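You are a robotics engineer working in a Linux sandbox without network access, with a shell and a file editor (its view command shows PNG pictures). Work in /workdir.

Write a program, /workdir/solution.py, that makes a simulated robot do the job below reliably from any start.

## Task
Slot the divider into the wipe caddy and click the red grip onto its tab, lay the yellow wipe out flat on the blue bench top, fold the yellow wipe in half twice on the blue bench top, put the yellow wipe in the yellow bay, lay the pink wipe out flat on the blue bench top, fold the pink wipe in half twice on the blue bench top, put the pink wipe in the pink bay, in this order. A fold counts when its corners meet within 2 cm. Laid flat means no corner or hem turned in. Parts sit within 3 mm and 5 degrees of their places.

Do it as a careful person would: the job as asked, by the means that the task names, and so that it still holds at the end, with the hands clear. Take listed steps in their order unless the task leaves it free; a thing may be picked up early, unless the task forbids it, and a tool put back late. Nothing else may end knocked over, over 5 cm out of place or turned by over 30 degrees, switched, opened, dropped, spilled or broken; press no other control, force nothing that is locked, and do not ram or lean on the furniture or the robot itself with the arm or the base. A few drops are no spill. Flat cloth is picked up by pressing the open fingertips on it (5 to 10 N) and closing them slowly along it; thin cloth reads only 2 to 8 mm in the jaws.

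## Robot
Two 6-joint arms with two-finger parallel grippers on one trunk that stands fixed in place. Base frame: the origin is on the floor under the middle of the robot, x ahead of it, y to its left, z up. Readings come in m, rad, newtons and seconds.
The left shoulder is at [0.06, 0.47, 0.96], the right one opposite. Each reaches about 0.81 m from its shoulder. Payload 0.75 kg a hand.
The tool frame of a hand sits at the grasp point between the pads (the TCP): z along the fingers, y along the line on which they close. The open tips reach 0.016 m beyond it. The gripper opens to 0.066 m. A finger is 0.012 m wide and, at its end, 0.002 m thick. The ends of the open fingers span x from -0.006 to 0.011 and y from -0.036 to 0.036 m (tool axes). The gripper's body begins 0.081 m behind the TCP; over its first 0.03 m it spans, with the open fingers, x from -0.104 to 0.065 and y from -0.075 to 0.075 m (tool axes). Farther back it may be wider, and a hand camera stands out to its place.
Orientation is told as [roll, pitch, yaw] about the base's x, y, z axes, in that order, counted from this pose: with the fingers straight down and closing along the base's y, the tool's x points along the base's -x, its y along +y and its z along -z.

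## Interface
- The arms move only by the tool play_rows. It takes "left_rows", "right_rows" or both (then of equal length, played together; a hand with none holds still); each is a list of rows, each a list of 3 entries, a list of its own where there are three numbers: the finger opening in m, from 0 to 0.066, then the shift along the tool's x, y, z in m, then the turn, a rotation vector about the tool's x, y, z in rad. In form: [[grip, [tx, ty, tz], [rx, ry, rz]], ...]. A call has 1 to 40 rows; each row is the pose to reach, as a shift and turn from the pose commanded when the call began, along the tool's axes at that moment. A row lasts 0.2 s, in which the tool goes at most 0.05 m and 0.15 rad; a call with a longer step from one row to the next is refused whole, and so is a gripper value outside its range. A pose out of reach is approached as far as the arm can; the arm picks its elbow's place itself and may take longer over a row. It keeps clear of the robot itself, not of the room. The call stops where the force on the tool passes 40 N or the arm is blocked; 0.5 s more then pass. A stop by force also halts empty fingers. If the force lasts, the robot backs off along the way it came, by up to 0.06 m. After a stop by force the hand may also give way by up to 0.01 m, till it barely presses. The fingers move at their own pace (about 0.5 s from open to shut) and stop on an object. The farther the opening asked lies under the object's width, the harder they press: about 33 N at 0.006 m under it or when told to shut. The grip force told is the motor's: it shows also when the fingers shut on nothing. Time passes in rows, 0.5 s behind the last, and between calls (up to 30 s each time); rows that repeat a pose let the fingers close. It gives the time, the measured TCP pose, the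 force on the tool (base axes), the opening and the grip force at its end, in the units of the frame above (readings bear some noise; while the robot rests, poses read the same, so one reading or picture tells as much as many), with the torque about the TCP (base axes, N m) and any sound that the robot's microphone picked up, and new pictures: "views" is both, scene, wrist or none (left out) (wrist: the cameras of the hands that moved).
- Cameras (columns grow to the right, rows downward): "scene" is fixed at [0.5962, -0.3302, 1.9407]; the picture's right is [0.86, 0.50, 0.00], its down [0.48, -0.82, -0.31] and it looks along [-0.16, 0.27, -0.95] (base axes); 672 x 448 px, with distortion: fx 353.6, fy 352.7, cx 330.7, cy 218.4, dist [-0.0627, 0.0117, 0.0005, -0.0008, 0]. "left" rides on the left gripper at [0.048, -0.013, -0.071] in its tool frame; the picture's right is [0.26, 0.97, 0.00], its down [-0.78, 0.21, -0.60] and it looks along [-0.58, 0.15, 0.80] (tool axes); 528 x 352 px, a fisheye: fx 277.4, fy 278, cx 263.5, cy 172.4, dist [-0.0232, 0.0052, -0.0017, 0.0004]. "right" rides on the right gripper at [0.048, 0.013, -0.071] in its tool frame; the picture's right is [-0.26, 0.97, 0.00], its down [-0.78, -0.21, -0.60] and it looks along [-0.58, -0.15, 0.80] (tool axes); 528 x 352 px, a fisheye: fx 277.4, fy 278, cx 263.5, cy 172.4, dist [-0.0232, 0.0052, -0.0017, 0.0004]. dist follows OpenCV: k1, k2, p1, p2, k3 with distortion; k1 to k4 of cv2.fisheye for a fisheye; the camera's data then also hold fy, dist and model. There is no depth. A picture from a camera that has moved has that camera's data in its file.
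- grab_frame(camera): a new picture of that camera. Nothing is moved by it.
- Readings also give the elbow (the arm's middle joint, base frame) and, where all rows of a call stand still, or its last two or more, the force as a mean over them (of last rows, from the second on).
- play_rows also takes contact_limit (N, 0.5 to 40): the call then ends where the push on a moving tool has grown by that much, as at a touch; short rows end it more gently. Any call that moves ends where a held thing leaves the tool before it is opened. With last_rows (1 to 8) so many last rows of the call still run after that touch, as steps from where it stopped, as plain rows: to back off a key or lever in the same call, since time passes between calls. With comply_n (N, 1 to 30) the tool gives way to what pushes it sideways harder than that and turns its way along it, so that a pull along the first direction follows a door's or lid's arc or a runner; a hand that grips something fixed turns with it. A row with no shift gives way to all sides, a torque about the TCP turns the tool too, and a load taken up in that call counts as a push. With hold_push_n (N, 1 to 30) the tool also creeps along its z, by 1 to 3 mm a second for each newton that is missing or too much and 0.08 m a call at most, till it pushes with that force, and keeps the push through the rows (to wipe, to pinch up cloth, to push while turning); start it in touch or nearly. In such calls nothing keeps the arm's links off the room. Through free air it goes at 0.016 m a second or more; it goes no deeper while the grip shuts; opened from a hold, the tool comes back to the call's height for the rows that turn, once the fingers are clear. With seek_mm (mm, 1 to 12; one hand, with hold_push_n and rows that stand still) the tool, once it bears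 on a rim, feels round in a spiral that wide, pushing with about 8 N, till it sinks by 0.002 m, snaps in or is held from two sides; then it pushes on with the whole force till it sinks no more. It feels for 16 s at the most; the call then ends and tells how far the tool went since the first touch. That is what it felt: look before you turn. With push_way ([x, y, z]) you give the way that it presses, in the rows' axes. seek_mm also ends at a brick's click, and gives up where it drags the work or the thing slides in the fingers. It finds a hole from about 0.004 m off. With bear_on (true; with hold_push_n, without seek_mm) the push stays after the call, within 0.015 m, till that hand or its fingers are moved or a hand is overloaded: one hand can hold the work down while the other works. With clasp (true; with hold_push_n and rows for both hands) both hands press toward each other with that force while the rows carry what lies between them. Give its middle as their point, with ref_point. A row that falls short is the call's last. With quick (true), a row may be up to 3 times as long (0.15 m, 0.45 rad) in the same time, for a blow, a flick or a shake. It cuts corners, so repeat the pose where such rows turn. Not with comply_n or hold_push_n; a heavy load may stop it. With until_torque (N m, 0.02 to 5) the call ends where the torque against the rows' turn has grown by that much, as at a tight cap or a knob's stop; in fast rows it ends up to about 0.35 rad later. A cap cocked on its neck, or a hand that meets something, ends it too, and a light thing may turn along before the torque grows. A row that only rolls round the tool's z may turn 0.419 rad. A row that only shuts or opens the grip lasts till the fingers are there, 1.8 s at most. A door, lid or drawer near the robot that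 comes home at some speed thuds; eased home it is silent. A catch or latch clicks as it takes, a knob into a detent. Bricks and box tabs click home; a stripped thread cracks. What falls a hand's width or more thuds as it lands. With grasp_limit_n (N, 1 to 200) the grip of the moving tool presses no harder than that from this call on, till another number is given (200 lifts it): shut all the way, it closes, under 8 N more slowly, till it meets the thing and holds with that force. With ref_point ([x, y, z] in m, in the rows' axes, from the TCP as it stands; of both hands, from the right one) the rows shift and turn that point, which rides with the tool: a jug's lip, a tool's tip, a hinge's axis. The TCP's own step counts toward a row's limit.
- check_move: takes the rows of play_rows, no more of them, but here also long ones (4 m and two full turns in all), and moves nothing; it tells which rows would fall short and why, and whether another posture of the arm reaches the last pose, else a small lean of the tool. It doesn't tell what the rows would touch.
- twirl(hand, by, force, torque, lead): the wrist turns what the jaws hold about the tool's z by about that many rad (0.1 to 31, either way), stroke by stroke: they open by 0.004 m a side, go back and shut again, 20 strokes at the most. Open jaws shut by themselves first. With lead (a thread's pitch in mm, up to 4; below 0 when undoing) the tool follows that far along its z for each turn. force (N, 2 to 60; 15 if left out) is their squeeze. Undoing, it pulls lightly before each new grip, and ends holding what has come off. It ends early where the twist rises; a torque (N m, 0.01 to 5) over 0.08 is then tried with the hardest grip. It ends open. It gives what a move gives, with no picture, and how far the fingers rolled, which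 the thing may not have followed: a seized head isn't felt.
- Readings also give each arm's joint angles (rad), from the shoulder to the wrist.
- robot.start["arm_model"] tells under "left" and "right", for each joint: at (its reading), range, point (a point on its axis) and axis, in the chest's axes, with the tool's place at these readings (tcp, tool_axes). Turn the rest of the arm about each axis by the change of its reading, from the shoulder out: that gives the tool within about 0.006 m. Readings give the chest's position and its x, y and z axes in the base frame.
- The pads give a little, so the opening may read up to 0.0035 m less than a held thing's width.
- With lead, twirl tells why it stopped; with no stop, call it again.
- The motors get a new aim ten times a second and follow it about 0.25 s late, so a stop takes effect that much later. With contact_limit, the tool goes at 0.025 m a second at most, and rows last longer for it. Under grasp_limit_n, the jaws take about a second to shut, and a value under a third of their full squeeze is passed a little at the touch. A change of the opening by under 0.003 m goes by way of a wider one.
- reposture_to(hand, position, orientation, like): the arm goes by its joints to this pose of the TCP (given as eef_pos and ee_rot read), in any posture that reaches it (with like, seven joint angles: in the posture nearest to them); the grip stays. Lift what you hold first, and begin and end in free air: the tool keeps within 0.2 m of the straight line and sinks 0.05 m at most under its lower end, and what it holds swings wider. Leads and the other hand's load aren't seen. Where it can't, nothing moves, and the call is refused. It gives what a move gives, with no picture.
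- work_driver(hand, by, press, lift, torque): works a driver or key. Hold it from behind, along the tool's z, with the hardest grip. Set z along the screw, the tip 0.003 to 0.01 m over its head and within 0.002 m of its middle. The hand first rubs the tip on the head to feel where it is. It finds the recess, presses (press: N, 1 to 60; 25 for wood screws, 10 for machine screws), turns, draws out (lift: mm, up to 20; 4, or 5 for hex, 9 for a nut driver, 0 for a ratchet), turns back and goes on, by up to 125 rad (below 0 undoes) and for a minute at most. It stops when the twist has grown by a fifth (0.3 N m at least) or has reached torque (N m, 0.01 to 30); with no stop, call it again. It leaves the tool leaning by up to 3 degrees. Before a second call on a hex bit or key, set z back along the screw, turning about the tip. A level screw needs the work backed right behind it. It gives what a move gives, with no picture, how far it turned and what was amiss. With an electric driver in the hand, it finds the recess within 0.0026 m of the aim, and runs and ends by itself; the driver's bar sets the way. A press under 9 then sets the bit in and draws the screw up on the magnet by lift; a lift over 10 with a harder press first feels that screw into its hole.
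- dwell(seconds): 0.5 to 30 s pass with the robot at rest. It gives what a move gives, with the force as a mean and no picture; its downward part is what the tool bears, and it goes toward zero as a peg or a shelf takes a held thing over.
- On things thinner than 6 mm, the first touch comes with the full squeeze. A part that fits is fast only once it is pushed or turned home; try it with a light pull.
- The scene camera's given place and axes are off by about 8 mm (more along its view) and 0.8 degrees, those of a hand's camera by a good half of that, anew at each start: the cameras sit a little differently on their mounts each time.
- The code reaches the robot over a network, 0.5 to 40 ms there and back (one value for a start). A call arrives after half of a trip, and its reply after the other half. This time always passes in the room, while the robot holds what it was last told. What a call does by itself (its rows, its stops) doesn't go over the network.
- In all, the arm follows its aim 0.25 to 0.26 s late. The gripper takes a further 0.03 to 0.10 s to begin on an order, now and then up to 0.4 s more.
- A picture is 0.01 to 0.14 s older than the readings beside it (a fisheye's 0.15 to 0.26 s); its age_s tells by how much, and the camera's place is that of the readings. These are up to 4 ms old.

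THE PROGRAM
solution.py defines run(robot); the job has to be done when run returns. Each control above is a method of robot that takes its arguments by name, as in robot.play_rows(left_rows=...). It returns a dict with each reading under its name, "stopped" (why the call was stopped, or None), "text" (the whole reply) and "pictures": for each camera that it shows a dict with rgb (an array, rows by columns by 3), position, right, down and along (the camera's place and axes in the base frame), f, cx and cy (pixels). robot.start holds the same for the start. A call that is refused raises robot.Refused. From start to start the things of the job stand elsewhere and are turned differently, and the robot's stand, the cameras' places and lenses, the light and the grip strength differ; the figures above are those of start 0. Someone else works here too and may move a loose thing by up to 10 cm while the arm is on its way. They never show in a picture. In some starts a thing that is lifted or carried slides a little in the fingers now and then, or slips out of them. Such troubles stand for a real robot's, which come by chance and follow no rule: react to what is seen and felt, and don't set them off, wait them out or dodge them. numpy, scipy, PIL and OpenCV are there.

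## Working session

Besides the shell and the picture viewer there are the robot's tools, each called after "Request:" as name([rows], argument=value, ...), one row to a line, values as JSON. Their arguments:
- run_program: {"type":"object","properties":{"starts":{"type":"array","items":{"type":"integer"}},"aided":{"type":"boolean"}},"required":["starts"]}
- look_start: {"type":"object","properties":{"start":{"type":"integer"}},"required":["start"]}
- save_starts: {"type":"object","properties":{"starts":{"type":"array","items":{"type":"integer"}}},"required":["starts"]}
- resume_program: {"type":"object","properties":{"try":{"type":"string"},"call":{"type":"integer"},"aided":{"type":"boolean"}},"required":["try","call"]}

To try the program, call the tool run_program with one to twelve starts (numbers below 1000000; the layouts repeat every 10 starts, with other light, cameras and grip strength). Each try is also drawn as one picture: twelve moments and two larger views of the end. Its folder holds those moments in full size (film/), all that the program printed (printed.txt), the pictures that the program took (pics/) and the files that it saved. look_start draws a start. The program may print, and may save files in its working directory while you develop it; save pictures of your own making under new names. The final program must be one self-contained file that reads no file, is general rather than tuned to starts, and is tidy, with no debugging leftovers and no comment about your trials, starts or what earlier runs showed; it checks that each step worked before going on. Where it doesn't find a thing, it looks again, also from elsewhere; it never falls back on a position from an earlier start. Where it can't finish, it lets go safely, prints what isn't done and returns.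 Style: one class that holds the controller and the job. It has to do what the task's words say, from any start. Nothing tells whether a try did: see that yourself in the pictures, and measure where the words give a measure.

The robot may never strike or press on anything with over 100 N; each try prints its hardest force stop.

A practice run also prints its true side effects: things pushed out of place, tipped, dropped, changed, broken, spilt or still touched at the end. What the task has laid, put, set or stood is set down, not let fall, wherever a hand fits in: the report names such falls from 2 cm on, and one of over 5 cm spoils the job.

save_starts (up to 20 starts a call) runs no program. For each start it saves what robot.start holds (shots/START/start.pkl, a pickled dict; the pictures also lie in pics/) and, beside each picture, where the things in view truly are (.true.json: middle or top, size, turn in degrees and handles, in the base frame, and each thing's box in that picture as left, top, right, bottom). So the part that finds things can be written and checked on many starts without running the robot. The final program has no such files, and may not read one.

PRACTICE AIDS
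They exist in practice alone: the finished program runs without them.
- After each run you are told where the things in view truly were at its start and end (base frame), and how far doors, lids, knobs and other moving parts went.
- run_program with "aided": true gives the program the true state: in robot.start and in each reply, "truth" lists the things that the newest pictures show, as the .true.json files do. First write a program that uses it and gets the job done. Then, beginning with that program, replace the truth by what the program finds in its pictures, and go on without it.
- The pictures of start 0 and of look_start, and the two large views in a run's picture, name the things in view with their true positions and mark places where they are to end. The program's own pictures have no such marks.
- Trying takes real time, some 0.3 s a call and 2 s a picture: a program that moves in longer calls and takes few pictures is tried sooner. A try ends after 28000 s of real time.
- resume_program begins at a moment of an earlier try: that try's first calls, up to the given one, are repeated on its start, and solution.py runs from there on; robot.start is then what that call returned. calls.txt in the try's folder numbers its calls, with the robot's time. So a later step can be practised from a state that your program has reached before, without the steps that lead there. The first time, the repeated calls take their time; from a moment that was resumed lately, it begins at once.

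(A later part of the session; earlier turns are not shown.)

```bash
cd /workdir; cat dev/expn.py dev/t_roll.py dev/shape.py dev/dbg.py; cat cmd.txt
```

```text
def tell(job, name, cam='right'):
    C = truth(job, cam); t = SPY.truth[job.colour + ' wipe']
    log(name, (1000 * (C - [*C[np.argmin(C[:, 2]), :2], BENCH_Z])).round().astype(int).tolist(), pairs(C), 'top', round(1000 * (t['top_z'] - BENCH_Z)))


def iron(self, hand, point, ahead, run=((0.002, 0.04), (0.002, 0.028), (0.012, 0.007)), push=5.0, width=OPEN, first=True):
    poses = [self.stance(hand, at(point, BENCH_Z + z) + s * way(ahead), ahead + np.pi * (np.cos(ahead - self.bearing(hand, point)) < 0), True) for s, z in run]
    if first: self.hover({hand: poses[0]}, 0.02, width)
    else: self.glide({hand: [(poses[0][0] + 0.01 * UP, poses[0][1])]}, grips={hand: width})
    self.glide({hand: poses[:2]}, speed=0.08)
    self.glide({hand: poses[2:]}, speed=0.04, pushes={hand: push}, hold=2)
    log('ironed', (1000 * (self.pose(hand)[0] - poses[-1][0])).round(1))
    self.shift(hand, 0.05 * UP, speed=0.1, hold=2)
    tell(self, 'iron', hand)


def grasp2(self, strip, styles=((0.025, 0.012, 0.006), (0.03, 0.008, 0.0045), (0.045, -0.008, 0.0)), lean=0.0, depth=0.014):
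    near = {"right": 0, "left": 3}
    across = unit(strip.corners[3] - strip.corners[0])
    ahead = np.cross(across, UP)
    back, out = heading(-ahead), heading(-ahead - across)
    def right_at(corner):
        pose = self.stance('right', at(corner, BENCH_Z) - depth * way(out), out + np.pi, True, lean)
        return pose[0] - FINGER_MIDDLE * pose[1][:, 0], pose[1]
    def left_at(corner, style):
        return self.pinch_pose('left', corner - 0.02 * across, back, back - np.pi / 2, style, 0.45)
    self.hover({'right': right_at(strip.corners[0]), 'left': left_at(strip.corners[3], styles[0])}, 0.035)
    pose = right_at(self.sight_corner('right', strip.corners[0], -ahead, -across))
    self.pinch({"right": pose}, SQUEEZE_WIDTH, push=SQUEEZE_PUSH)
    log('held', rel(self, 'right', truth(self, 'right')))
    corner = strip.corners[3]
    for style in styles:
        corner = self.sight_corner('left', corner, -ahead, across)
        left = left_at(corner, style)
        try:
            self.pinch({"left": left}, style[0] + style[1], {"left": back})
            break
        except RuntimeError as e:
            log('MISS', e)
            self.move('left', left[0] + 0.035 * UP, left[1], grip=OPEN, hold=3)
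    self.keep = dict(across=across, left=left, right=pose)
    checkpoint(self, 'held')


def carry2(self, table=SECOND_FOLD, end_lean=0.0, opening=0.03):
    across, left = self.keep['across'], self.keep['left']
    ahead = np.cross(across, UP)
    back, out = heading(-ahead), heading(-ahead - across)
    starts = {hand: at(self.tip(hand), BENCH_Z) + (self.tip("right") - self.tip(hand)) @ ahead * ahead for hand in HANDS}
    length = 0.215
    for short, lead, z, share in table:
        self.lead({hand: [starts[hand] + (length - short + lead * (hand == "left")) * ahead + z * UP] for hand in HANDS},
                  {"left": left[1], "right": attitude(out + np.pi - share * np.pi / 2, -share * end_lean)}, speed=0.08, hold=2)
        if short == length:
            length = (self.sight_corner("left", starts["left"] + length * ahead, ahead, across) - starts["left"]) @ ahead
    log('at', self.opening('right'), rel(self, 'right', truth(self, 'right')))
    self.set_grip(dict.fromkeys(HANDS, opening), rows=3, hold=2)
    self.rise(*HANDS, by=0.02 * ahead)
    self.facing = back
    for hand in HANDS: self.anchor(hand); self.look(hand)
    tell(self, 'folded')


def finish2(job, pats=True):
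    q = job.wipe_shape()
    a, b = q.corners[0], q.corners[3]; ahead = heading(b - a) - np.pi / 2
    iron(job, 'right', a + 0.05 * unit(b - a), ahead)
    return q


def stereo(job, centre, hand='right'):
    yaw = job.bearing(hand, centre)
    for k, (a, b) in enumerate(((0, -0.025), (0.0, 0.0), (0.0, 0.025), (-0.02, 0.0))):
        pose = job.stance(hand, at(centre, BENCH_Z + 0.085) + rot_z(yaw) @ [-0.02 + a, b, 0], yaw)
        if k == 0: job.hover({hand: pose}, 0.0)
        else: job.move(hand, *pose, hold=3)
        job.look(hand)


def brush(job, c, out, hand='right'):
    poses = [job.stance(hand, at(c, BENCH_Z + z) - s * way(out), out + np.pi * (np.cos(out - job.bearing(hand, c)) < -0.3)) for s, z in ((0.06, 0.05), (0.03, 0.022), (0.014, 0.006))]
    job.hover({hand: poses[0]}, 0.01, 0.0)
    job.glide({hand: poses[:2]}, speed=0.08)
    job.glide({hand: poses[2:]}, pushes={hand: 6.0}, speed=0.05, hold=2)
    job.shift(hand, 0.04 * UP, speed=0.1, hold=2); tell(job, 'brushed')


def stow2(self, pack, colour, style=SPINE, push=7.0, rim=((0.15, 0.16), (0.10, 0.145), (0.05, 0.11), (0.0, 0.07), (-0.04, 0.04), (-0.06, 0.015))):
    fold, out = side_facing(pack, np.pi)
    route = [placed(self.caddy, [BAY_X[colour], y, BENCH_Z + z]) for y, z in rim]
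    pose = self.pinch_pose("right", fold, out, out + np.pi / 2, style)
    self.hover({"right": pose})
    self.pinch({"right": pose}, style[0] + style[1], {"right": out}, push)
    tell(self, 'pinched')
    self.lead({"right": [at(self.tip("right") - 0.03 * way(out), BENCH_Z + 0.17)]}, {"right": pose[1]}, speed=0.1, hold=2)
    tell(self, 'hang')
    self.lead({"right": route[:1]}, {"right": attitude(self.caddy[2])}, speed=0.12, hold=2)
    self.lead({"right": route[1:]}, {"right": attitude(self.caddy[2])}, speed=0.08, hold=1)
    tell(self, 'in bay')
    self.let_go({"right": self.caddy[2] - np.pi / 2}, 0.02, 0.004)
    self.anchor('right'); tell(self, 'let go')


def corner_toward(q, toward):
    k = int(np.argmax(np.cos(np.array(q.outs) - toward)))
    return q.corners[k], q.outs[k]


def squeeze3(self, corner, out, depth, width=OPEN, push=5.0):
    def pose_at(corner):
        pose = self.stance('right', at(corner, BENCH_Z) - depth * way(out), out + np.pi * (np.cos(out - self.bearing('right', corner)) < 0.3), True)
        return pose[0] - FINGER_MIDDLE * pose[1][:, 0], pose[1]
    self.hover({'right': pose_at(corner)}, 0.035)
    seen = self.sight_corner('right', corner, way(out - np.pi / 4), way(out + np.pi / 4))
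    pose = pose_at(seen)
    self.pinch({'right': pose}, width, push=push)
    log('held', rel(self, 'right', truth(self, 'right')))
    return pose


def lay3(self, colour, out, final, depth, route=((0.19, 0.25), (0.205, 0.2), (0.185, 0.165), (0.10, 0.10), (0.03, 0.04), (0.0, 0.016))):
    yaw = self.yaw('right')
    self.lead({'right': [self.tip('right') + 0.03 * UP, at(self.tip('right') - 0.08 * way(out), BENCH_Z + 0.16), at(self.tip('right') - 0.12 * way(out), BENCH_Z + 0.26)]},
              {'right': attitude(yaw)}, hold=2)
    log('hang', rel(self, 'right', truth(self, 'right')))
    end = placed(self.caddy, [BAY_X[colour], 0, BENCH_Z]) + (0.1025 - depth) * way(final)
    axes = attitude(yaw + wrap(final - out))
    pts = [end - s * way(final) + z * UP for s, z in route]
    self.lead({'right': [at(pts[0], BENCH_Z + 0.28)]}, {'right': axes}, speed=0.12, hold=3)
    self.look('scene')
    self.lead({'right': pts[:4]}, {'right': axes}, speed=0.08, hold=1)
    self.look('scene')
    self.lead({'right': pts[4:]}, {'right': axes}, speed=0.08, hold=1)
    log('down', rel(self, 'right', truth(self, 'right')))
    self.set_grip({'right': 0.03}, rows=3, hold=2)
    self.rise('right', by=0.01 * way(final))
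    self.anchor('right'); tell(self, 'let go')
    return end


def pat(self, hand, point, push=6.0, floor=BENCH_Z):
    pose = self.stance(hand, at(point, floor + 0.004), self.bearing(hand, point))
    self.hover({hand: pose}, 0.05, 0.0)
    self.glide({hand: [(pose[0] + 0.02 * UP, pose[1])]}, speed=0.08)
    self.glide({hand: [pose]}, speed=0.05, pushes={hand: push}, hold=2)
    self.shift(hand, 0.06 * UP, speed=0.1, hold=2); tell(self, 'patted', hand)


def stroke(self, hand, point, out, run, push=6.0):
    poses = [self.stance(hand, at(point, BENCH_Z + z) - s * way(out), self.bearing(hand, point)) for s, z in run]
    self.hover({hand: poses[0]}, 0.02, 0.0)
    self.glide({hand: poses[:-1]}, speed=0.05, hold=1)
    tell(self, 'stroke', hand)
    self.glide({hand: poses[-1:]}, pushes={hand: push}, speed=0.05, hold=2)
    self.shift(hand, 0.06 * UP, speed=0.1, hold=2); tell(self, 'stroked', hand)


def rest2(self, ahead, marks, yaw_end, opening=0.03, by=0.02):
    """marks: (right ahead, left ahead, inward, z) relative to the present tips"""
    tips = {h: at(self.tip(h), BENCH_Z) for h in HANDS}
    across = np.cross(UP, ahead)
    left = self.target('left')[1]
    for r, l, side, z in marks:
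        self.lead({h: [tips[h] + (l if h == 'left' else r) * ahead + side * across + z * UP] for h in HANDS}, {'left': left, 'right': attitude(yaw_end)}, speed=0.06, hold=2)
        log('at', rel(self, 'right', truth(self, 'right')))
    self.set_grip(dict.fromkeys(HANDS, opening), rows=3, hold=2)
    self.rise(*HANDS, by=by * ahead)
    for hand in HANDS: self.anchor(hand); self.look(hand)
    tell(self, 'folded')


def arcpat(self, point, out, run=((0.042, 0.05), (0.032, 0.028), (0.014, 0.005)), push=6.0, hand='right', width=0.0):
    poses = [self.stance(hand, at(point, BENCH_Z + z) - s * way(out), self.bearing(hand, point)) for s, z in run]
    self.hover({hand: poses[0]}, 0.01, width)
    self.glide({hand: poses[:-1]}, speed=0.06, hold=1)
    log('pat at', rel(self, hand, truth(self, hand)))
    self.glide({hand: poses[-1:]}, pushes={hand: push}, speed=0.04, hold=2)
    log('pat at', rel(self, hand, truth(self, hand)), (1000 * (self.pose(hand)[0] - self.target(hand)[0])).round())
    self.shift(hand, 0.06 * UP, speed=0.1, hold=2); tell(self, 'patted', hand)
exec(open('/workdir/dev/off.py').read())
def borders(view, colour, start, along, across, offsets, reach=0.04):
    steps = np.arange(-reach, reach, 0.0005)
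    pixels = project(view, start + offsets[:, None, None] * across + steps[:, None] * along)
    cloth, bare = (sample(mask, pixels) > 0.5 for mask in (getattr(view, colour), view.blue))
    ends = cloth[:, :-7] & ~cloth[:, 1:-6] & bare[:, 7:]
    return np.array([(offset, steps[np.flatnonzero(line)[-1]]) for offset, line in zip(offsets, ends) if line.any()]).reshape(-1, 2)
def depth(view, colour, far, ahead):
    across, offsets = np.cross(UP, ahead), np.arange(-0.07, 0.07, 0.002)
    f = borders(view, colour, at(far, BENCH_Z + 0.003), ahead, across, offsets, 0.025)
    n = borders(view, colour, at(far, BENCH_Z + 0.008) - 0.155 * ahead, -ahead, across, offsets, 0.03)
    if min(len(f), len(n)) < 6: return None
    fit = least_squares(lambda x: np.r_[f[:, 1] - x[0] - x[2] * f[:, 0], n[:, 1] - x[1] + x[2] * n[:, 0]], [np.median(f[:, 1]), np.median(n[:, 1]), 0], loss='cauchy', f_scale=0.002)
    return (1000 * (0.155 + fit.x[0] + fit.x[1])).round(1), (1000 * (0.155 + np.median(f[:, 1]) + np.median(n[:, 1]))).round(1), np.degrees(fit.x[2]).round(1), len(f), (1000 * f[:, 0].mean()).round(), len(n), (1000 * n[:, 0].mean()).round()
for f,col,note in (('086_start2/dbg/233_right','yellow',''),('086_start2/dbg/235_right','yellow',''),('086_start2/dbg/237_right','yellow','final 158'),('099_start2/dbg/239_left','yellow','145'),('099_start2/dbg/241_right','yellow',''),('099_start2/dbg/243_right','yellow',''),('099_start2/dbg/245_right','yellow','final 151'),('100_start2/dbg/239_right','yellow',''),('100_start2/dbg/241_right','yellow',''),('100_start2/dbg/243_right','yellow','final 146'),
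   ('086_start2/dbg/446_right','pink',''),('086_start2/dbg/448_right','pink',''),('086_start2/dbg/450_right','pink','final 0'),('089_start2/dbg/237_right','yellow',''),('088_start2/dbg/238_right','yellow','final 0'),('090_start2/dbg/238_right','yellow','final 0'),('102_start2/dbg/239_right','yellow','final +18')):
    v=D('/workdir/runs/'+f+'.pkl'); C=np.array(v.d['truth'][col+' wipe']['own_corners']); c=C[np.argmin(C[:,2])]
    ahead=way(np.radians(4)); far=c+0.072*np.cross(UP,ahead)+0.003*ahead
    print(f, depth(v,col,far,ahead), note)


# ---------------------------------------------------------------- the shape of a wipe

def border_of(mask):
    """Evenly spaced points, counter-clockwise, round the largest part of a map mask."""
    cells = max(cv2.findContours(np.uint8(mask), cv2.RETR_EXTERNAL, cv2.CHAIN_APPROX_NONE)[0], key=len)[:, 0, ::-1]
    points = ndimage.gaussian_filter1d(map_points(np.vstack([cells, cells[:1]])), 1.0, axis=0, mode="wrap")
    run = np.r_[0, np.cumsum(np.linalg.norm(np.diff(points, axis=0), axis=1))]
    points = between(points, np.interp(np.arange(0, run[-1], CELL), run, np.arange(len(run))))
    return points if np.cross(points, np.roll(points, -1, 0))[:, 2].sum() > 0 else points[::-1]


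def tips_of(mask, arm=14):
    """The pointed places of an outline, counter-clockwise: each with its point, way out and angle."""
    border = border_of(mask)
    back, ahead = (np.roll(border, side * arm, 0) - np.roll(border, side * 3, 0) for side in (1, -1))
    angles = np.arctan2(np.cross(ahead, back)[:, 2], np.sum(ahead * back, 1)) % (2 * np.pi)
    chords = np.linalg.norm(np.roll(border, arm, 0) - np.roll(border, -arm, 0), axis=1) + (angles > np.pi)
    return [SimpleNamespace(point=border[k], index=k, angle=angles[k], out=heading(-unit(back[k]) - unit(ahead[k])))
            for k in np.flatnonzero((chords == ndimage.minimum_filter1d(chords, arm + 1, mode="wrap")) & (angles < 2.5))]


def edges_of(mask):
    """The stretches of an outline that may be a whole hem: the tips at their ends, the way they face, and their flaw."""
    border, tips, edges = border_of(mask), [tip for tip in tips_of(mask) if 0.9 < tip.angle < 2.05], []
    for first, second in zip(tips, tips[1:] + tips[:1]):
        chord = second.point - first.point
        length = np.linalg.norm(chord)
        if 0.72 * WIPE < length < 1.08 * WIPE:
            hem = np.roll(border, -first.index, 0)[:(second.index - first.index) % len(border)]
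            stray = np.abs(np.cross(hem - first.point, chord)[:, 2]).max() / length
            flaw = 0.5 * abs(length - WIPE) + 0.5 * stray + 0.04 * (abs(first.angle - np.pi / 2) + abs(second.angle - np.pi / 2))
            edges += [SimpleNamespace(ends=(first, second), facing=heading(chord) - np.pi / 2, flaw=flaw)] * int(flaw < 0.08)
    return edges


def quad_of(mask):
    """The four-sided figure that fits an outline best, or None.

    Its corners run counter-clockwise from the near right one. gaps tells how far the outline
    stays from each corner, and bends how far it strays from the side that begins there."""
    border = border_of(mask)
    middle, length, width, yaw = box_of(border)
    corners = rectangle(middle, length, width, yaw)
    corners = np.roll(corners, -np.argmin(corners[:, 0] + corners[:, 1]), 0)
    for _ in range(3):
        sides = np.roll(corners, -1, 0) - corners
        lengths = np.linalg.norm(sides, axis=1)
        along = np.einsum("nkc,kc->nk", border[:, None] - corners, sides) / lengths
        off = np.abs(np.cross(border[:, None] - corners, sides)[..., 2]) / lengths
        owned = (np.argmin(off, 1)[:, None] == np.arange(4)) & (along > 0.028) & (along < lengths - 0.028)
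        if owned.sum(0).min() < 15:
            return None
        lines = [cv2.fitLine(np.float32(border[own, :2]), cv2.DIST_L1, 0, 1e-4, 1e-3)[:, 0] for own in owned.T]
        lines = np.array([[dy, -dx, dx * y - dy * x] for dx, dy, x, y in lines], float)
        meets = np.cross(np.roll(lines, 1, 0), lines)
        if np.abs(meets[:, 2]).min() < 0.5:
            return None
        corners = np.c_[meets[:, :2] / meets[:, 2:], border[:4, 2]]
    return SimpleNamespace(mask=mask, corners=corners, sides=np.linalg.norm(np.roll(corners, -1, 0) - corners, axis=1),
                           gaps=np.linalg.norm(border[:, None] - corners, axis=2).min(0), bends=np.where(owned, off, 0).max(0),
                           outs=[heading(unit(corners[k] - corners[k - 1]) + unit(corners[k] - corners[k - 3])) for k in range(4)])


def measures(quad, depth, width):
    """Whether a four-sided figure is the rectangle of this depth and width, with nothing standing out of it."""
    return quad is not None and np.abs(quad.sides - [depth, width] * 2).max() < 0.025 and quad.bends.max() < 0.02


def side_facing(quad, toward):
    """The middle of that side of a figure which faces most nearly toward a heading, and its own heading."""
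    sides = [((a + b) / 2, heading(b - a) - np.pi / 2) for a, b in zip(quad.corners, np.roll(quad.corners, -1, 0))]
    return max(sides, key=lambda side: np.cos(side[1] - toward))


def truth(job, camera=None):
    if camera: job.look(camera)
    return np.array(SPY.truth[job.colour + ' wipe']['own_corners'])


def rel(job, h, C):
    return (1000 * (C - job.tip(h))).round(0).astype(int).tolist()


def nearest(job, p):
    C = truth(job); k = np.argmin(np.linalg.norm((C - p)[:, :2], axis=1))
    return int(k), (1000 * (C[k] - at(p, BENCH_Z))).round(0).astype(int).tolist()


def pairs(C):
    d = C[:, None] - C
    return 'xy %.0f 3d %.0f' % (1000 * np.linalg.norm(d[..., :2], axis=2).max(), 1000 * np.linalg.norm(d, axis=2).max())


def report(job, q):
    C = truth(job); t = SPY.truth[job.colour + ' wipe']; mm = lambda v: (1000 * np.array(v)).round(0).astype(int).tolist()
    log('STATE', job.colour, mm(C - [0, 0, BENCH_Z]), 'open', t['lies_open'], 'top', mm(t['top_z'] - BENCH_Z), 'sides', mm(np.linalg.norm(C - np.roll(C, 1, 0), axis=1)), pairs(C))
    log('QUAD', None if q is None else (mm(q.corners[:, :2]), 'sides', mm(q.sides), 'gaps', mm(q.gaps), 'bends', mm(q.bends)))
    if SPY.t > SPY.start['time'] + 0.5: checkpoint(job, 'shape')


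def part_truth(boxes):
    return SPY.truth['red grip' if boxes is GRIP else 'divider']


def part_error(pose, boxes):
    t = part_truth(boxes)
    return (1000 * (at(pose, 0) - at(t['centre'], 0)) @ rot_z(pose[2]))[:2].round(1), np.degrees(wrap(pose[2] - np.radians(t['yaw']), np.pi)).round(1)


def show(job, boxes, name):
    job.look('right'); t = part_truth(boxes)
    p, R = job.pose('right')
    log(name, t['centre'], t['yaw'], t['tilt'], t['foot_top_z'], 'tool err', (1000 * (p - job.target('right')[0])).round(1), job.opening('right'))


P = dict(depth=0.014, ridge=14.0, side=False, aside=0.03, arc=(((0.135, 0.10), (0.085, 0.068)), ((0.044, 0.04), (0.012, 0.02))), off=((0.02, 0.008), (0.025, 0.07)))


def begin(job):
    if job.caddy is None:
        for h in HANDS: job.anchor(h)
        log('steady', job.calibrate()); checkpoint(job, 'calibrated')


def run(robot):
    job = start_job(robot, WipeJob)
    for k in ('homes', 'inward'): job.__dict__.setdefault(k, {})
    start = int(os.getcwd().split('start')[-1].split('_')[0])
    try:
        exec(open('/workdir/cmd.txt').read(), {**globals(), 'job': job, 'start': start})
    except Exception:
        import traceback; log(traceback.format_exc())
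carry2(job, ((0.215, 0.0, 0.125, 0.4), (0.145, 0.013, 0.10, 0.7), (0.098, 0.018, 0.07, 0.9), (0.06, 0.014, 0.068, 1.0), (0.04, 0.022, 0.022, 1.0)))
q = job.wipe_shape()
a, b = q.corners[0], q.corners[3]
arcpat(job, q.corners[1] + 0.008 * unit(b - a), heading(b - a) - np.pi / 2, ((0.024, 0.05), (0.02, 0.028), (0.008, 0.005)))
q = job.wipe_shape()
```

```bash
cd /workdir; grep -n "def " dev/expt.py dev/expb.py dev/expf.py dev/expp.py | head -80; grep -rln "smooth" dev/ runs/0[89]*/*.py runs/0[89]*/cmd.txt 2>/dev/null | head; cat dev/harness.py
```

```text
dev/expt.py:3:def towel(self, strip, from_spine, width=0.064, look=True, lean=0.0, reach=None):
dev/expt.py:33:def study(self, hand, point, out, yaw, style, push=7.0, slide=1.0, shots=(2, 4, 6), lift=0.04, lean=0.0):
dev/expt.py:41:    def tell(name):
dev/expt.py:55:def nip(self, hand, point, out, style, push=7.0, slide=1.0, lean=0.0, roll=0.0, rows=6, lift=0.04, yaw=None):
dev/expt.py:65:    def tell(name):
dev/expt.py:81:def ends(job, left, right):
dev/expt.py:92:def side_look(job, point, dist=0.24, yaw=0.75):
dev/expt.py:97:def corner_fold(job, path, style=(0.03, 0.008, 0.004), turn_by=-np.pi / 2, speed=0.1):
dev/expt.py:116:def turn_strip(self, strip, push=4.0):
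dev/expt.py:138:def fold2(self, quad, lean=(0.4, 0.25), style=(0.03, 0.008, 0.004), skew=0.7, spin=1.3, aside=0.02, short=0.02, zend=0.02, opening=(0.03, 0.015)):
dev/expt.py:143:    def pinch_at(hand, corner):
dev/expt.py:154:    def axes(share):
dev/expt.py:173:def ridge(self, strip, push=7.0, width=0.064, from_spine=0.0725, rows=6, lift=0.2, hand='left', look=True):
dev/expt.py:192:def watch(self, quad, style, push=7.0, aside=0.03, skew=0.0, slide=1.0, rows=8, lean=0.2, rise=0.0):
dev/expt.py:207:    def tell():
dev/expt.py:218:def squeeze(self, hand, corner, out, depth, lean=0.0, push=5.0, width=0.046, yaw=None, shots=2):
dev/expt.py:232:    def tell():
dev/expt.py:244:def corner_pose(self, hand, corner, out, lean=0.0):
dev/expt.py:252:def fold3(self, quad, lean=0.45, end=(0.35, 0.2), short=0.012, zend=0.012, opening=0.025, marks=None):
dev/expt.py:264:    def axes(share):
dev/expt.py:284:def fold4(self, quad, lean=0.0, short=0.012, zend=0.014, opening=0.025, spin=1.0):
dev/expt.py:288:    def pose_at(hand, corner):
dev/expt.py:300:    def axes(share):
dev/expt.py:321:def curl(self, corner, out, lift=0.02, inward=0.012, hand='right'):
dev/expt.py:330:def fold5(self, quad, lift=0.02, inward=0.0, aside=0.01, style=(0.03, 0.014, 0.004), lean=0.3, stop=False):
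dev/expt.py:338:    def pose_at(hand, corner):
dev/expt.py:366:def foldB(self, quad, lean=0.0, out_run=((0.285, 0.315), (0.295, 0.285), (0.385, 0.25), (0.50, 0.15)), back_run=(((0.11, 0.105), (0.07, 0.068)), ((0.035, 0.035), (0.0, 0.012))), left='edge'):
dev/expt.py:370:    def pose_at(hand, corner):
dev/expt.py:389:    def marks(run): return {hand: [np.array([x, y + SIDE[hand] * width / 2, BENCH_Z + z]) for x, z in run] for hand in HANDS}
dev/expt.py:409:def curl_catch(self, quad, lift, inward, skew, style, push=3.0, aside=0.008, lean=0.0):
dev/expt.py:419:    def tell(name, origin=None):
dev/expt.py:436:def fold6(self, quad, run=((0.0, 0.125), (0.07, 0.10), (0.115, 0.06), (0.14, 0.022)), lean=0.0, left=0.0, opening=0.03):
dev/expt.py:440:    def pose_at(hand, corner):
dev/expt.py:457:def carry6(self, run, left=0.0, opening=0.03, spin=(0.4, 0.7, 0.9, 1.0), lean=0.0):
dev/expt.py:460:    def axes(share):
dev/expt.py:473:def pat(self, hand, points, yaw, push=6.0, width=0.0):
dev/expb.py:3:def corners(job, colour):
dev/expb.py:10:def peer(job, h, mid, height=0.22):
dev/expb.py:20:def overview(job, h, colour):
dev/expb.py:27:def catch(job, h, corner, out, inset=0.025, gap=0.005, tilt=0.06, push=7, pics=True, rows=4):
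dev/expb.py:50:def facing(toward, lean, roll=0.0):
dev/expb.py:54:def watch(job, h, point, toward, back=0.2, lean=1.0, roll=0.0):
dev/expb.py:64:def side_pose(job, h, tip, lean, roll=0.0):
dev/expb.py:69:def gaze(job, h, point, back=0.25, lean=1.0):
dev/expb.py:79:def heap_grasp(job, h, colour):
dev/expb.py:91:def rel(job, h, C):
dev/expb.py:97:def truth(job, camera=None):
dev/expb.py:102:def nearest(job, p):
dev/expb.py:107:def state(job, name):
dev/expb.py:113:def shape(job, name):
dev/expf.py:3:def vcatch(job, h, corner, out, yaw, inset=0.025, gap=0.007, tilt=0.07, push=7, slide=1.0, lift=0.02):
dev/expf.py:20:def arc(job, ends, yaws, height, rest=0.006, n=8):
dev/expf.py:33:def trial(job, h, k, inset, gap=0.007, dz=0.0022, push=7, slide=1.0, rows=5, pat=True):
dev/expp.py:3:def part_truth(boxes):
dev/expp.py:7:def part_error(pose, boxes):
dev/expp.py:12:def show(job, boxes, name):
dev/expp.py:18:def begin(job):


# ================================================================ development harness
import os, pickle, time, json
np.set_printoptions(precision=4, suppress=True, linewidth=220)


class Spy:
    def __init__(self, robot):
        self._r, self.start, self.Refused, self.n, self.truth, self.t = robot, robot.start, robot.Refused, 0, {}, 0
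        self.f = open('log.txt', 'w'); self.job = None; self.t0 = time.time()
        self.note(robot.start)

    def note(self, reply):
        for t in reply.get('truth') or []:
            self.truth[t['name']] = t
        self.t = reply.get('time', self.t)

    def __getattr__(self, name):
        def call(**kw):
            try:
                reply = getattr(self._r, name)(**kw)
            except self.Refused as e:
                log('REFUSED', name, e); raise
            self.n += 1
            self.note(reply)
            open('texts.txt', 'a').write('## %d %s\n%s\n' % (self.n, name, reply['text']))
            if reply.get('stopped'):
                log('STOP', reply['stopped'])
            extra = [l for l in reply['text'].split('\n') if not l.startswith(('time', 'left_', 'right_', 'left joints', 'right joints', 'chest', 'taken', 'stopped', 'stops so'))]
            if extra: log('TEXT', extra)
            return reply
        return call


def log(*a):
    print('[%d %.0fs %.0fr]' % (SPY.n, SPY.t, time.time() - SPY.t0), *a, file=SPY.f, flush=True)


def mark_of(reply):
    return ','.join('%.4f' % v for v in [*reply['left_eef_pos'], *reply['right_eef_pos'], reply['time']])


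def checkpoint(job, name):
    state = {k: v for k, v in job.__dict__.items() if k not in ('robot', 'reply') and not callable(v)}
    pickle.dump((SPY.n, state), open('ck_%d.pkl' % SPY.n, 'wb'))
    open('/workdir/cks.txt', 'a').write('%s/ck_%d.pkl %s\n' % (os.getcwd(), SPY.n, mark_of(job.reply)))
    log('CHECKPOINT', name)


def keep(name, thing):
    os.makedirs('dbg', exist_ok=True)
    pickle.dump(thing, open('dbg/%03d_%s.pkl' % (SPY.n, name), 'wb'))


def start_job(robot, cls):
    global SPY
    SPY = Spy(robot)
    if 'arm_model' in robot.start and robot.start['time'] < 0.01:
        job = cls(SPY)
    else:
        job = cls.__new__(cls)
        words = open('/workdir/resume.txt').read().split()
        mine = np.array(mark_of(robot.start).split(','), float)
        known = [l.split() for l in open('/workdir/cks.txt')]
        known = [(np.abs((np.array(m.split(','), float) - mine) * ([1] * 6 + [0.01])).max(), p) for p, m in known]
        if known and min(known)[0] < 0.002: words = [min(known)[1]]
        log('resumed', words, min(known, default=None))
        n, state = pickle.load(open(words[0], 'rb'))
        job.__dict__.update(state); job.robot, job.reply = SPY, robot.start; SPY.n = n
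        job.__dict__.setdefault('trays', {}); job.__dict__.setdefault('snapped', False)
        if len(words) > 1:
            SPY.n = int(words[1])
            for h in HANDS:
                job.goal[h], job.lag[h], job.push[h] = job.read_joints(h) + job.offset[h], SAG.copy(), 0.0
                job.grip[h] = job.opening(h) if job.opening(h) > 0.009 else 0.0
                job.anchor(h)
    look = job.look
    def logged_look(camera):
        view = look(camera)
        keep(camera, dict(lens=view.lens, place=view.place, axes=view.axes, truth=dict(SPY.truth), caddy=job.caddy, bench=job.bench,
                          pose={h: job.pose(h) for h in HANDS}, opening={h: job.opening(h) for h in HANDS}))
        return view
    job.look = logged_look
    play = job.play
    def logged_play(paths, *a, **k):
        r = play(paths, *a, **k)
        with open('plays.pkl', 'ab') as f:
            for h in paths:
                pickle.dump((SPY.n, h, job.read_joints(h), job.goal[h] - job.offset[h] - job.lag[h], job.goal[h] - job.offset[h], job.reply[h + '_wrist_force'], job.reply[h + '_moment'], k.get('hold', 0), r), f)
        return r
    job.play = logged_play
    return job
```

```bash
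cd /workdir; cat dev/vis.py dev/pvis.py; cat lg.sh build.sh
```

```text
# ---------------------------------------------------------------- pictures

def make_view(picture):
    """A picture with its camera pose and its colours, balanced on the blue of the bench."""
    rgb = cv2.GaussianBlur(picture["rgb"].astype(np.float32), (0, 0), 0.6) + 4.0
    u, v = np.log(rgb[..., 0] / rgb[..., 1]), np.log(rgb[..., 2] / rgb[..., 1])
    light = rgb.max(2)
    bench = (v - u > 0.3) & (v - u < 0.95) & (u < -0.08) & (v > 0.1) & (light > 80)
    if bench.sum() > 1500:
        u -= np.clip(np.median(u[bench]) + 0.29, -0.12, 0.12)
        v -= np.clip(np.median(v[bench]) - 0.25, -0.12, 0.12)
    place, axes = camera_of(picture)
    lit = light > 45
    return SimpleNamespace(
        lens=picture, place=place, axes=axes, rgb=rgb, light=light, u=u, v=v,
        blue=lit & (v - u > 0.3) & (u < -0.1) & (v > 0.08),
        yellow=lit & (v < -0.3) & (u > -0.15) & (u < 0.45),
        pink=lit & (u > 0.2) & (v > -0.06) & (v > 0.5 * u - 0.36),
        red=lit & (u > 0.6) & (v < 0.5 * u - 0.36))


def project(view, points):
    return to_pixels(view.lens, (np.asarray(points, float) - view.place) @ view.axes)


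def rays(view, pixels):
    return to_rays(view.lens, pixels) @ view.axes.T


def on_plane(view, pixels, z):
    """Where the rays of these pixels meet the level z."""
    d = rays(view, pixels)
    return view.place + d * ((z - view.place[2]) / np.minimum(d[..., 2], -1e-3))[..., None]


def sample(image, pixels):
    pixels = np.asarray(pixels, np.float32)
    flat = pixels.reshape(-1, 2)
    values = ndimage.map_coordinates(np.asarray(image, np.float32), [flat[:, 1], flat[:, 0]], order=1)
    return values.reshape(pixels.shape[:-1])


def in_frame(view, pixels, margin=4):
    rows, columns = view.light.shape
    u, v = pixels[..., 0], pixels[..., 1]
    return (u > margin) & (u < columns - 1 - margin) & (v > margin) & (v < rows - 1 - margin)


def rectangle(centre, length, width, yaw=0.0):
    """Corners, counter-clockwise, of a level rectangle."""
    signs = np.array([[-1, -1, 0], [1, -1, 0], [1, 1, 0], [-1, 1, 0]])
    return np.asarray(centre, float) + (signs * [length / 2, width / 2, 0]) @ rot_z(yaw).T


def outline(corners, spacing):
    """Points along a polygon, with the direction of the side and the way out at each."""
    points, alongs, outs = [], [], []
    middle = np.mean(corners, 0)
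    for a, b in zip(corners, np.roll(corners, -1, 0)):
        count = max(3, int(np.linalg.norm(b - a) / spacing))
        along = unit(b - a)
        out = (a - middle) - along * ((a - middle) @ along)
        points += [a + (b - a) * t for t in (np.arange(count) + 1) / (count + 1)]
        alongs += [along] * count
        outs += [unit(out)] * count
    return np.array(points), np.array(alongs), np.array(outs)


def find_edges(view, field, inner, outer, points, alongs, outs, reach):
    """Looks across a modelled edge for the place where field falls from inner to outer pixels.

    Gives the indices of the points for which one was found, and its pixel for each."""
    pixels = project(view, points)
    tangent = project(view, points + 0.001 * alongs) - pixels
    normal = tangent[:, ::-1] * [1, -1] / (np.linalg.norm(tangent, axis=1, keepdims=True) + 1e-9)
    normal *= np.sign(np.sum(normal * (project(view, points + 0.001 * outs) - pixels), 1))[:, None]
    steps = np.arange(-reach - 3, reach + 3.1, 0.5)
    line = pixels[:, None] + steps[None, :, None] * normal[:, None]
    values = sample(field, line)
    fall = values[:, 4:-8] - values[:, 8:-4]
    fits = (sample(inner, line[:, :-12]) > 0.5) & (sample(outer, line[:, 12:]) > 0.5) & in_frame(view, line[:, 6:-6])
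    best = np.argmax(np.where(fits, fall, -1) * (1 - 0.4 * np.abs(steps[6:-6]) / reach), 1)
    found = np.flatnonzero(fits[np.arange(len(best)), best] & (best > 0) & (best < fall.shape[1] - 1)
                           & ((points - view.place) @ view.axes[:, 2] > 0))
    left, mid, right = (fall[found, best[found] + k] for k in (-1, 0, 1))
    shift = np.clip((right - left) / (2 * np.maximum(2 * mid - left - right, 1e-6)), -2, 2)
    return found, pixels[found] + (steps[6:-6][best[found]] + 0.5 * shift)[:, None] * normal[found]


def line_misfit(view, place, seen, points, alongs):
    """How many pixels the rays that were seen pass beside their modelled lines."""
    normals = np.cross(points - place, alongs)
    return view.lens["f"] * np.sum(seen * normals, 1) / np.linalg.norm(normals, axis=1)


def map_points(cells, z=BENCH_Z):
    """Base points of map cells (row, column)."""
    xy = MAP_CORNER + np.asarray(cells, float) * CELL
    return np.concatenate([xy, np.full(xy.shape[:-1] + (1,), z)], -1)


def map_cells(points):
    return (np.asarray(points, float)[..., :2] - MAP_CORNER) / CELL


def map_at(image, points):
    return sample(image, map_cells(points)[..., ::-1])


def to_map(view, image, z=BENCH_Z):
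    """An image of the view as it lies on the level z, seen from straight above."""
    pixels = project(view, map_points(np.moveaxis(np.indices(MAP_SHAPE), 0, -1), z)).astype(np.float32)
    drawn = cv2.remap(np.asarray(image, np.float32), pixels, None, cv2.INTER_LINEAR)
    return drawn > 0.5 if image.dtype == bool else drawn


def map_polygon(corners):
    mask = np.zeros(MAP_SHAPE, np.uint8)
    cv2.fillPoly(mask, [np.int32(np.round(map_cells(corners)[:, ::-1]))], 1)
    return mask > 0


def blobs(mask, least):
    """The connected parts of a mask that have at least so many cells, the largest first."""
    _, labels, stats, _ = cv2.connectedComponentsWithStats(np.uint8(mask))
    sizes = stats[1:, cv2.CC_STAT_AREA]
    return [labels == k + 1 for k in np.argsort(-sizes) if sizes[k] >= least]


def disc(radius):
    return cv2.getStructuringElement(cv2.MORPH_ELLIPSE, (2 * radius + 1, 2 * radius + 1))


def grown(mask, radius):
    return cv2.dilate(np.uint8(mask), disc(radius)) > 0


def shrunk(mask, radius):
    return cv2.erode(np.uint8(mask), disc(radius)) > 0


def box_of(points):
    """Middle, length, width and heading of the smallest level rectangle round the points."""
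    middle, (a, b), angle = cv2.minAreaRect(np.float32(points[:, :2] * 1000))
    yaw = np.radians(angle) + (0 if a >= b else np.pi / 2)
    return at(np.array(middle) / 1000, points[:, 2].mean()), max(a, b) / 1000, min(a, b) / 1000, wrap(yaw, np.pi)


def pale_of(view, least=100):
    return (view.light > least) & ~view.blue & ~view.yellow & ~view.pink & ~view.red


# ---------------------------------------------------------------- the bench and the caddy

def find_caddy(view):
    """The caddy's x, y and heading from its two labels, or None."""
    pale = to_map(view, pale_of(view), CADDY_FLOOR)
    labels = {}
    for colour in LABEL_X:
        labels[colour] = []
        for blob in blobs(shrunk(grown(to_map(view, getattr(view, colour), CADDY_FLOOR), 4), 4), 700):
            middle, length, width, _ = box_of(map_points(np.argwhere(blob)))
            if abs(length - LABEL_SIZE[1]) < 0.02 and abs(width - LABEL_SIZE[0]) < 0.015 \
                    and pale[grown(blob, 6) & ~grown(blob, 3)].mean() > 0.7:
                labels[colour].append(middle)
    for yellow in labels["yellow"]:
        for pink in labels["pink"]:
            if abs(np.linalg.norm(pink - yellow) - (LABEL_X["pink"] - LABEL_X["yellow"])) < 0.015:
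                return np.r_[(yellow - LABEL_X["yellow"] * unit(pink - yellow))[:2], heading(pink - yellow)]
    return None


def best_rectangle(score, size, yaws, pivot):
    """The x, y and heading of the rectangle of that size with the best mean score on the map, and that mean."""
    cells = tuple(int(round(side / CELL)) for side in size[::-1])
    best = None
    for yaw in yaws:
        warp = cv2.getRotationMatrix2D(tuple(pivot[::-1]), -np.degrees(yaw), 1.0)
        turned = cv2.warpAffine(np.float32(score), warp, score.shape[::-1])
        _, top, _, where = cv2.minMaxLoc(cv2.boxFilter(turned, -1, cells, borderType=cv2.BORDER_CONSTANT))
        if best is None or top > best[1]:
            best = np.r_[map_points((cv2.invertAffineTransform(warp) @ [*where, 1])[::-1])[:2], yaw], top
    return best


def follow_caddy(view, known, bench):
    """The pose of the rectangle of the caddy's size that covers least of the blue, near a known pose."""
    near = map_polygon(outline_of(known, np.add(CADDY_SIZE, 0.24))) & map_polygon(outline_of(bench, BENCH_SIZE))
    score = np.where(to_map(view, view.blue, CADDY_RIM), -1.0, 0.3 + 0.7 * to_map(view, pale_of(view), CADDY_RIM))
    return best_rectangle(score * near, CADDY_SIZE, known[2] + np.radians(np.arange(-30, 31, 2)), map_cells(known))[0]


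def find_bench(view):
    """The bench top's x, y and heading: the rectangle that covers the blue best."""
    blue = to_map(view, view.blue)
    score = np.where(blue, 1.0, -0.3) * to_map(view, np.ones_like(view.blue))
    return best_rectangle(score, BENCH_SIZE, np.radians(np.arange(-20, 21)), np.argwhere(blobs(blue, 1)[0]).mean(0))[0]


def find_trays(view, bench, caddy):
    """The x, y and heading of each wash tray that is in view, by its shade."""
    z = (BENCH_Z + TRAY_RIM) / 2
    free = map_polygon(outline_of(bench, BENCH_SIZE)) & ~map_polygon(outline_of(caddy, np.add(CADDY_SIZE, 0.04)))
    blue = to_map(view, view.blue, z) | ~free
    cloth = to_map(view, view.yellow | view.pink, z)
    trays = {}
    for shade, mask in (("white", pale_of(view)), ("black", view.light < 0.5 * np.median(view.light[view.blue]))):
        mask = grown(shrunk(to_map(view, mask, z) & free & ~grown(cloth, 2), 2), 2)
        found = blobs(mask, 800)
        if found:
            score = np.where(mask, 1.0, -1.0 * (blue & ~cloth))
            pose, cover = best_rectangle(score, np.add(TRAY_SIZE, 0.006), np.radians(np.arange(-90, 90, 2)),
                                         np.argwhere(found[0]).mean(0))
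            if cover > 0.15:
                trays[shade] = pose
    return trays


def tray_rims(poses):
    """Points round the rims of trays that stand at these poses."""
    own = outline(outline_of(np.zeros(3), TRAY_SIZE), 0.016)[0]
    x, y, yaw = np.moveaxis(poses, -1, 0)[..., None]
    return np.stack([x + np.cos(yaw) * own[:, 0] - np.sin(yaw) * own[:, 1],
                     y + np.sin(yaw) * own[:, 0] + np.cos(yaw) * own[:, 1]], -1)


def outside(pose, size, points):
    """How far points lie outside the outline of a thing."""
    own = (np.asarray(points, float) - at(pose, 0)) @ rot_z(pose[2])
    return np.linalg.norm(np.maximum(np.abs(own[..., :2]) - np.divide(size, 2), 0), axis=-1)


def apart(pose, other):
    """How far the ends of a thing of the caddy's size lie apart in two poses."""
    return np.linalg.norm((pose - other)[:2]) + CADDY_SIZE[0] / 2 * abs(wrap(pose[2] - other[2]))


def outline_of(pose, size):
    return rectangle(at(pose, BENCH_Z), size[0], size[1], pose[2])


def placed(pose, points):
    """Points of a thing's own frame in the base frame; pose is x, y and heading."""
    return np.asarray(points, float) @ rot_z(pose[2]).T + at(pose, 0)


def furniture_edges(view, caddy, bench, reach, bench_too=True):
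    """Edges of the labels, the caddy's rim and the bench in a view.

    Gives the rays (camera axes), their model lines (own frames) and which belong to the caddy."""
    r, g, b = np.moveaxis(view.rgb, 2, 0)
    pale = pale_of(view)
    groups = [(g - b, view.yellow, pale, True, rectangle([LABEL_X["yellow"], 0, CADDY_FLOOR], *LABEL_SIZE), 0.007),
              (r - g, view.pink, pale, True, rectangle([LABEL_X["pink"], 0, CADDY_FLOOR], *LABEL_SIZE), 0.007),
              (r - b, pale, view.blue, True, rectangle([0, 0, CADDY_RIM], *CADDY_SIZE), 0.012),
              (b - r, view.blue, pale_of(view, 70), False, rectangle([0, 0, BENCH_Z], *BENCH_SIZE), 0.02)]
    parts = []
    for k, (field, inner, outer, on_caddy, corners, spacing) in enumerate(groups if bench_too else groups[:3]):
        pose = caddy if on_caddy else bench
        own, own_alongs, own_outs = outline(corners, spacing)
        points, alongs, outs = placed(pose, own), own_alongs @ rot_z(pose[2]).T, own_outs @ rot_z(pose[2]).T
        found, pixels = find_edges(view, field, inner, outer, points, alongs, outs, reach)
        skyline = (np.sum((points - view.place) * outs, 1)[found] > 0.01) | (k < 2)
        found, pixels = found[skyline], pixels[skyline]
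        parts.append((to_rays(view.lens, pixels), own[found], own_alongs[found], np.full(len(found), on_caddy)))
    return [np.concatenate(part) for part in zip(*parts)]


def furniture_misfit(view, place, axes, caddy, bench, edges):
    seen, own, own_alongs, on_caddy = edges
    points = np.where(on_caddy[:, None], placed(caddy, own), placed(bench, own))
    alongs = np.where(on_caddy[:, None], own_alongs @ rot_z(caddy[2]).T, own_alongs @ rot_z(bench[2]).T)
    return line_misfit(view, place, seen @ axes.T, points, alongs)


def best_turn(view, caddy, bench):
    """The small turn of a camera under which the bench and the labels show their colours best."""
    probes = []
    for mask, pose, corners, step in (
            (view.yellow, caddy, rectangle([LABEL_X["yellow"], 0, CADDY_FLOOR], *LABEL_SIZE), 0.006),
            (view.pink, caddy, rectangle([LABEL_X["pink"], 0, CADDY_FLOOR], *LABEL_SIZE), 0.006),
            (view.blue, bench, rectangle([0, 0, BENCH_Z], *BENCH_SIZE), 0.025)):
        points, _, outs = outline(corners, 2 * step)
        soft = cv2.GaussianBlur(np.float32(mask), (0, 0), 2)
        probes += [(soft, placed(pose, points + side * step * outs) - view.place, -side) for side in (-1, 1)]

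    def score(vector):
        axes = view.axes @ turn(vector)
        return sum(sign * sample(soft, to_pixels(view.lens, points @ axes)).sum() for soft, points, sign in probes)

    best = np.zeros(3)
    for step, count in ((0.025, 4), (0.01, 2)):
        steps = np.arange(-count, count + 1) * step
        best = max((best + [a, b, c] for a in steps for b in steps for c in steps), key=score)
    return turn(best)


def finger_edges(view, mount, reach):
    """Edges of the fully open fingers: the rays (camera axes) and their model lines (tool axes)."""
    lines = []
    for side in (-1, 1):
        for a, b, out in FINGER_EDGES * [1, side, 1]:
            for t in np.linspace(0.12, 0.88, 8):
                lines.append((a + (b - a) * t + [0, side * OPEN / 2, 0], unit(b - a), unit(out)))
    points, alongs, outs = np.moveaxis(np.array(lines), 1, 0)
    in_hand = SimpleNamespace(lens=view.lens, light=view.light, place=mount[0], axes=mount[1])
    found, pixels = find_edges(in_hand, -view.light, view.light < 85, view.light > 95, points, alongs, outs, reach)
    return to_rays(view.lens, pixels), points[found], alongs[found]


# ---------------------------------------------------------------- the divider and its grip

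def dark_of(view):
    return view.light < 0.5 * np.median(view.light[view.blue] if view.blue.any() else view.light)


def find_divider(view, bench, caddy):
    """The x, y and heading of the divider, a long pale plate in a black rest, or None."""
    z = REST_SEAT + 0.027
    free = map_polygon(outline_of(bench, BENCH_SIZE)) & ~map_polygon(outline_of(caddy, np.add(CADDY_SIZE, 0.012)))
    free &= ~grown(to_map(view, view.yellow | view.pink, z), 5)
    pale, dark = to_map(view, pale_of(view, 90), z) & free, to_map(view, dark_of(view), z) & free
    for rest in blobs(shrunk(grown(dark, 5), 5), 250):
        middle, length, width, yaw = box_of(map_points(np.argwhere(rest)))
        if abs(length - REST_SIZE[0]) < 0.025 and width < REST_SIZE[1] + 0.02:
            plate = map_points(np.argwhere(pale & map_polygon(rectangle(middle, 0.22, 0.07, yaw)) & grown(rest, 22)))
            along, aside = ((plate - middle) @ rot_z(yaw))[:, :2].T
            if len(plate) > 60 and np.ptp(along) > 0.1:
                return np.r_[(middle + rot_z(yaw) @ [0, np.median(aside), 0])[:2], yaw]
    return None


def find_grip(view, bench, z=BENCH_Z + GRIP_SIZE[2] / 2):
    """The x, y and heading of the red grip, or None."""
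    for blob in blobs(to_map(view, view.red, z) & map_polygon(outline_of(bench, BENCH_SIZE)), 80):
        points = map_points(np.argwhere(blob))
        if len(points) < 900:
            return np.r_[points.mean(0)[:2], heading(np.linalg.eigh(np.cov(points[:, :2].T))[1][:, 1])]
    return None


def silhouette(boxes, eye):
    """Points on the outline of some boxes as seen from eye, with the edge's direction and the way out at each."""
    lines = []
    for middle, size in boxes:
        for along, a, b in (np.roll(np.eye(3), k, 0) for k in range(3)):
            for one, other in ((a, b), (a, -b), (-a, b), (-a, -b)):
                centre, length = middle + (one + other) * size / 2, along @ size
                if ((eye - centre) @ one > 0) != ((eye - centre) @ other > 0):
                    lines += [(centre + t * length * along, along, unit(one + other))
                              for t in np.linspace(-0.4, 0.4, max(3, int(length / 0.005)))]
    return np.moveaxis(np.array(lines), 1, 0)


def fit_part(view, boxes, pose_of, spread, colours):
    """Fits the numbers x, on which a part's pose depends, to its outline. Gives x and the share of it that was seen."""
    x, share = np.zeros(len(spread)), 0.0
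    for reach, scale in ((22, 6), (9, 2.5), (4, 1)):
        position, axes = pose_of(x)
        own, own_alongs, own_outs = silhouette(boxes, (view.place - position) @ axes)
        found, pixels = find_edges(view, *colours, position + own @ axes.T, own_alongs @ axes.T, own_outs @ axes.T, reach)
        if len(found) < 6:
            return x, 0.0
        seen = rays(view, pixels)

        def misfit(x):
            position, axes = pose_of(x)
            errors = line_misfit(view, view.place, seen, position + own[found] @ axes.T, own_alongs[found] @ axes.T) / scale
            return np.r_[np.sign(errors) * np.sqrt(np.log1p(errors ** 2)), x / spread]

        result = least_squares(misfit, x, x_scale=spread, max_nfev=12)
        x, share = result.x, np.sum(np.abs(result.fun[:len(found)]) < 1) / len(own)
    return x, share


def part_colours(view, boxes):
    """What tells a part from its ground: a field that falls at its outline, the pixels in it and those round it."""
    r, g, b = np.moveaxis(view.rgb, 2, 0)
    if boxes is GRIP:
        return r - g, view.red, ~view.red & (view.light > 60)
    return r, pale_of(view, 90), view.blue | dark_of(view)
#!/bin/bash
for r in "$@"; do echo "== $r"; sed 's/np.int64//g; s/np.float64//g; s/array//g; s/  */ /g' /workdir/runs/$r/log.txt | grep -v "${V:-zzzz}" | cut -c1-${W:-200}; done
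#!/bin/bash
cd /workdir/dev; cat const.py geo.py vis.py shape.py pvis.py "$@" > ../solution.py; python3 -c "import ast;ast.parse(open('/workdir/solution.py').read())"
```

```bash
cd /workdir; ls runs | tail -25; ls runs/087* ; grep -rl "pins\|pin(" --include=*.txt --include=*.py . 2>/dev/null | head; ls /tmp/bash_jobs.*/ | wc -l; ls /tmp/bash_jobs.*/ | tail -3
```

```text
084_start1
084_start2
084_start5
084_start8
085_start8
086_start0
086_start2
086_start8
086_start9
087_start2
088_start2
089_start2
090_start2
091_start2
092_start2
093_start2
094_start2
095_start2
096_start2
097_start2
098_start2
099_start2
100_start2
101_start2
102_start2
calls.txt
ck_205.pkl
ck_215.pkl
dbg
film
film.png
log.txt
pics
plays.pkl
printed.txt
solution.py
texts.txt
1
eb4dcd264134
```

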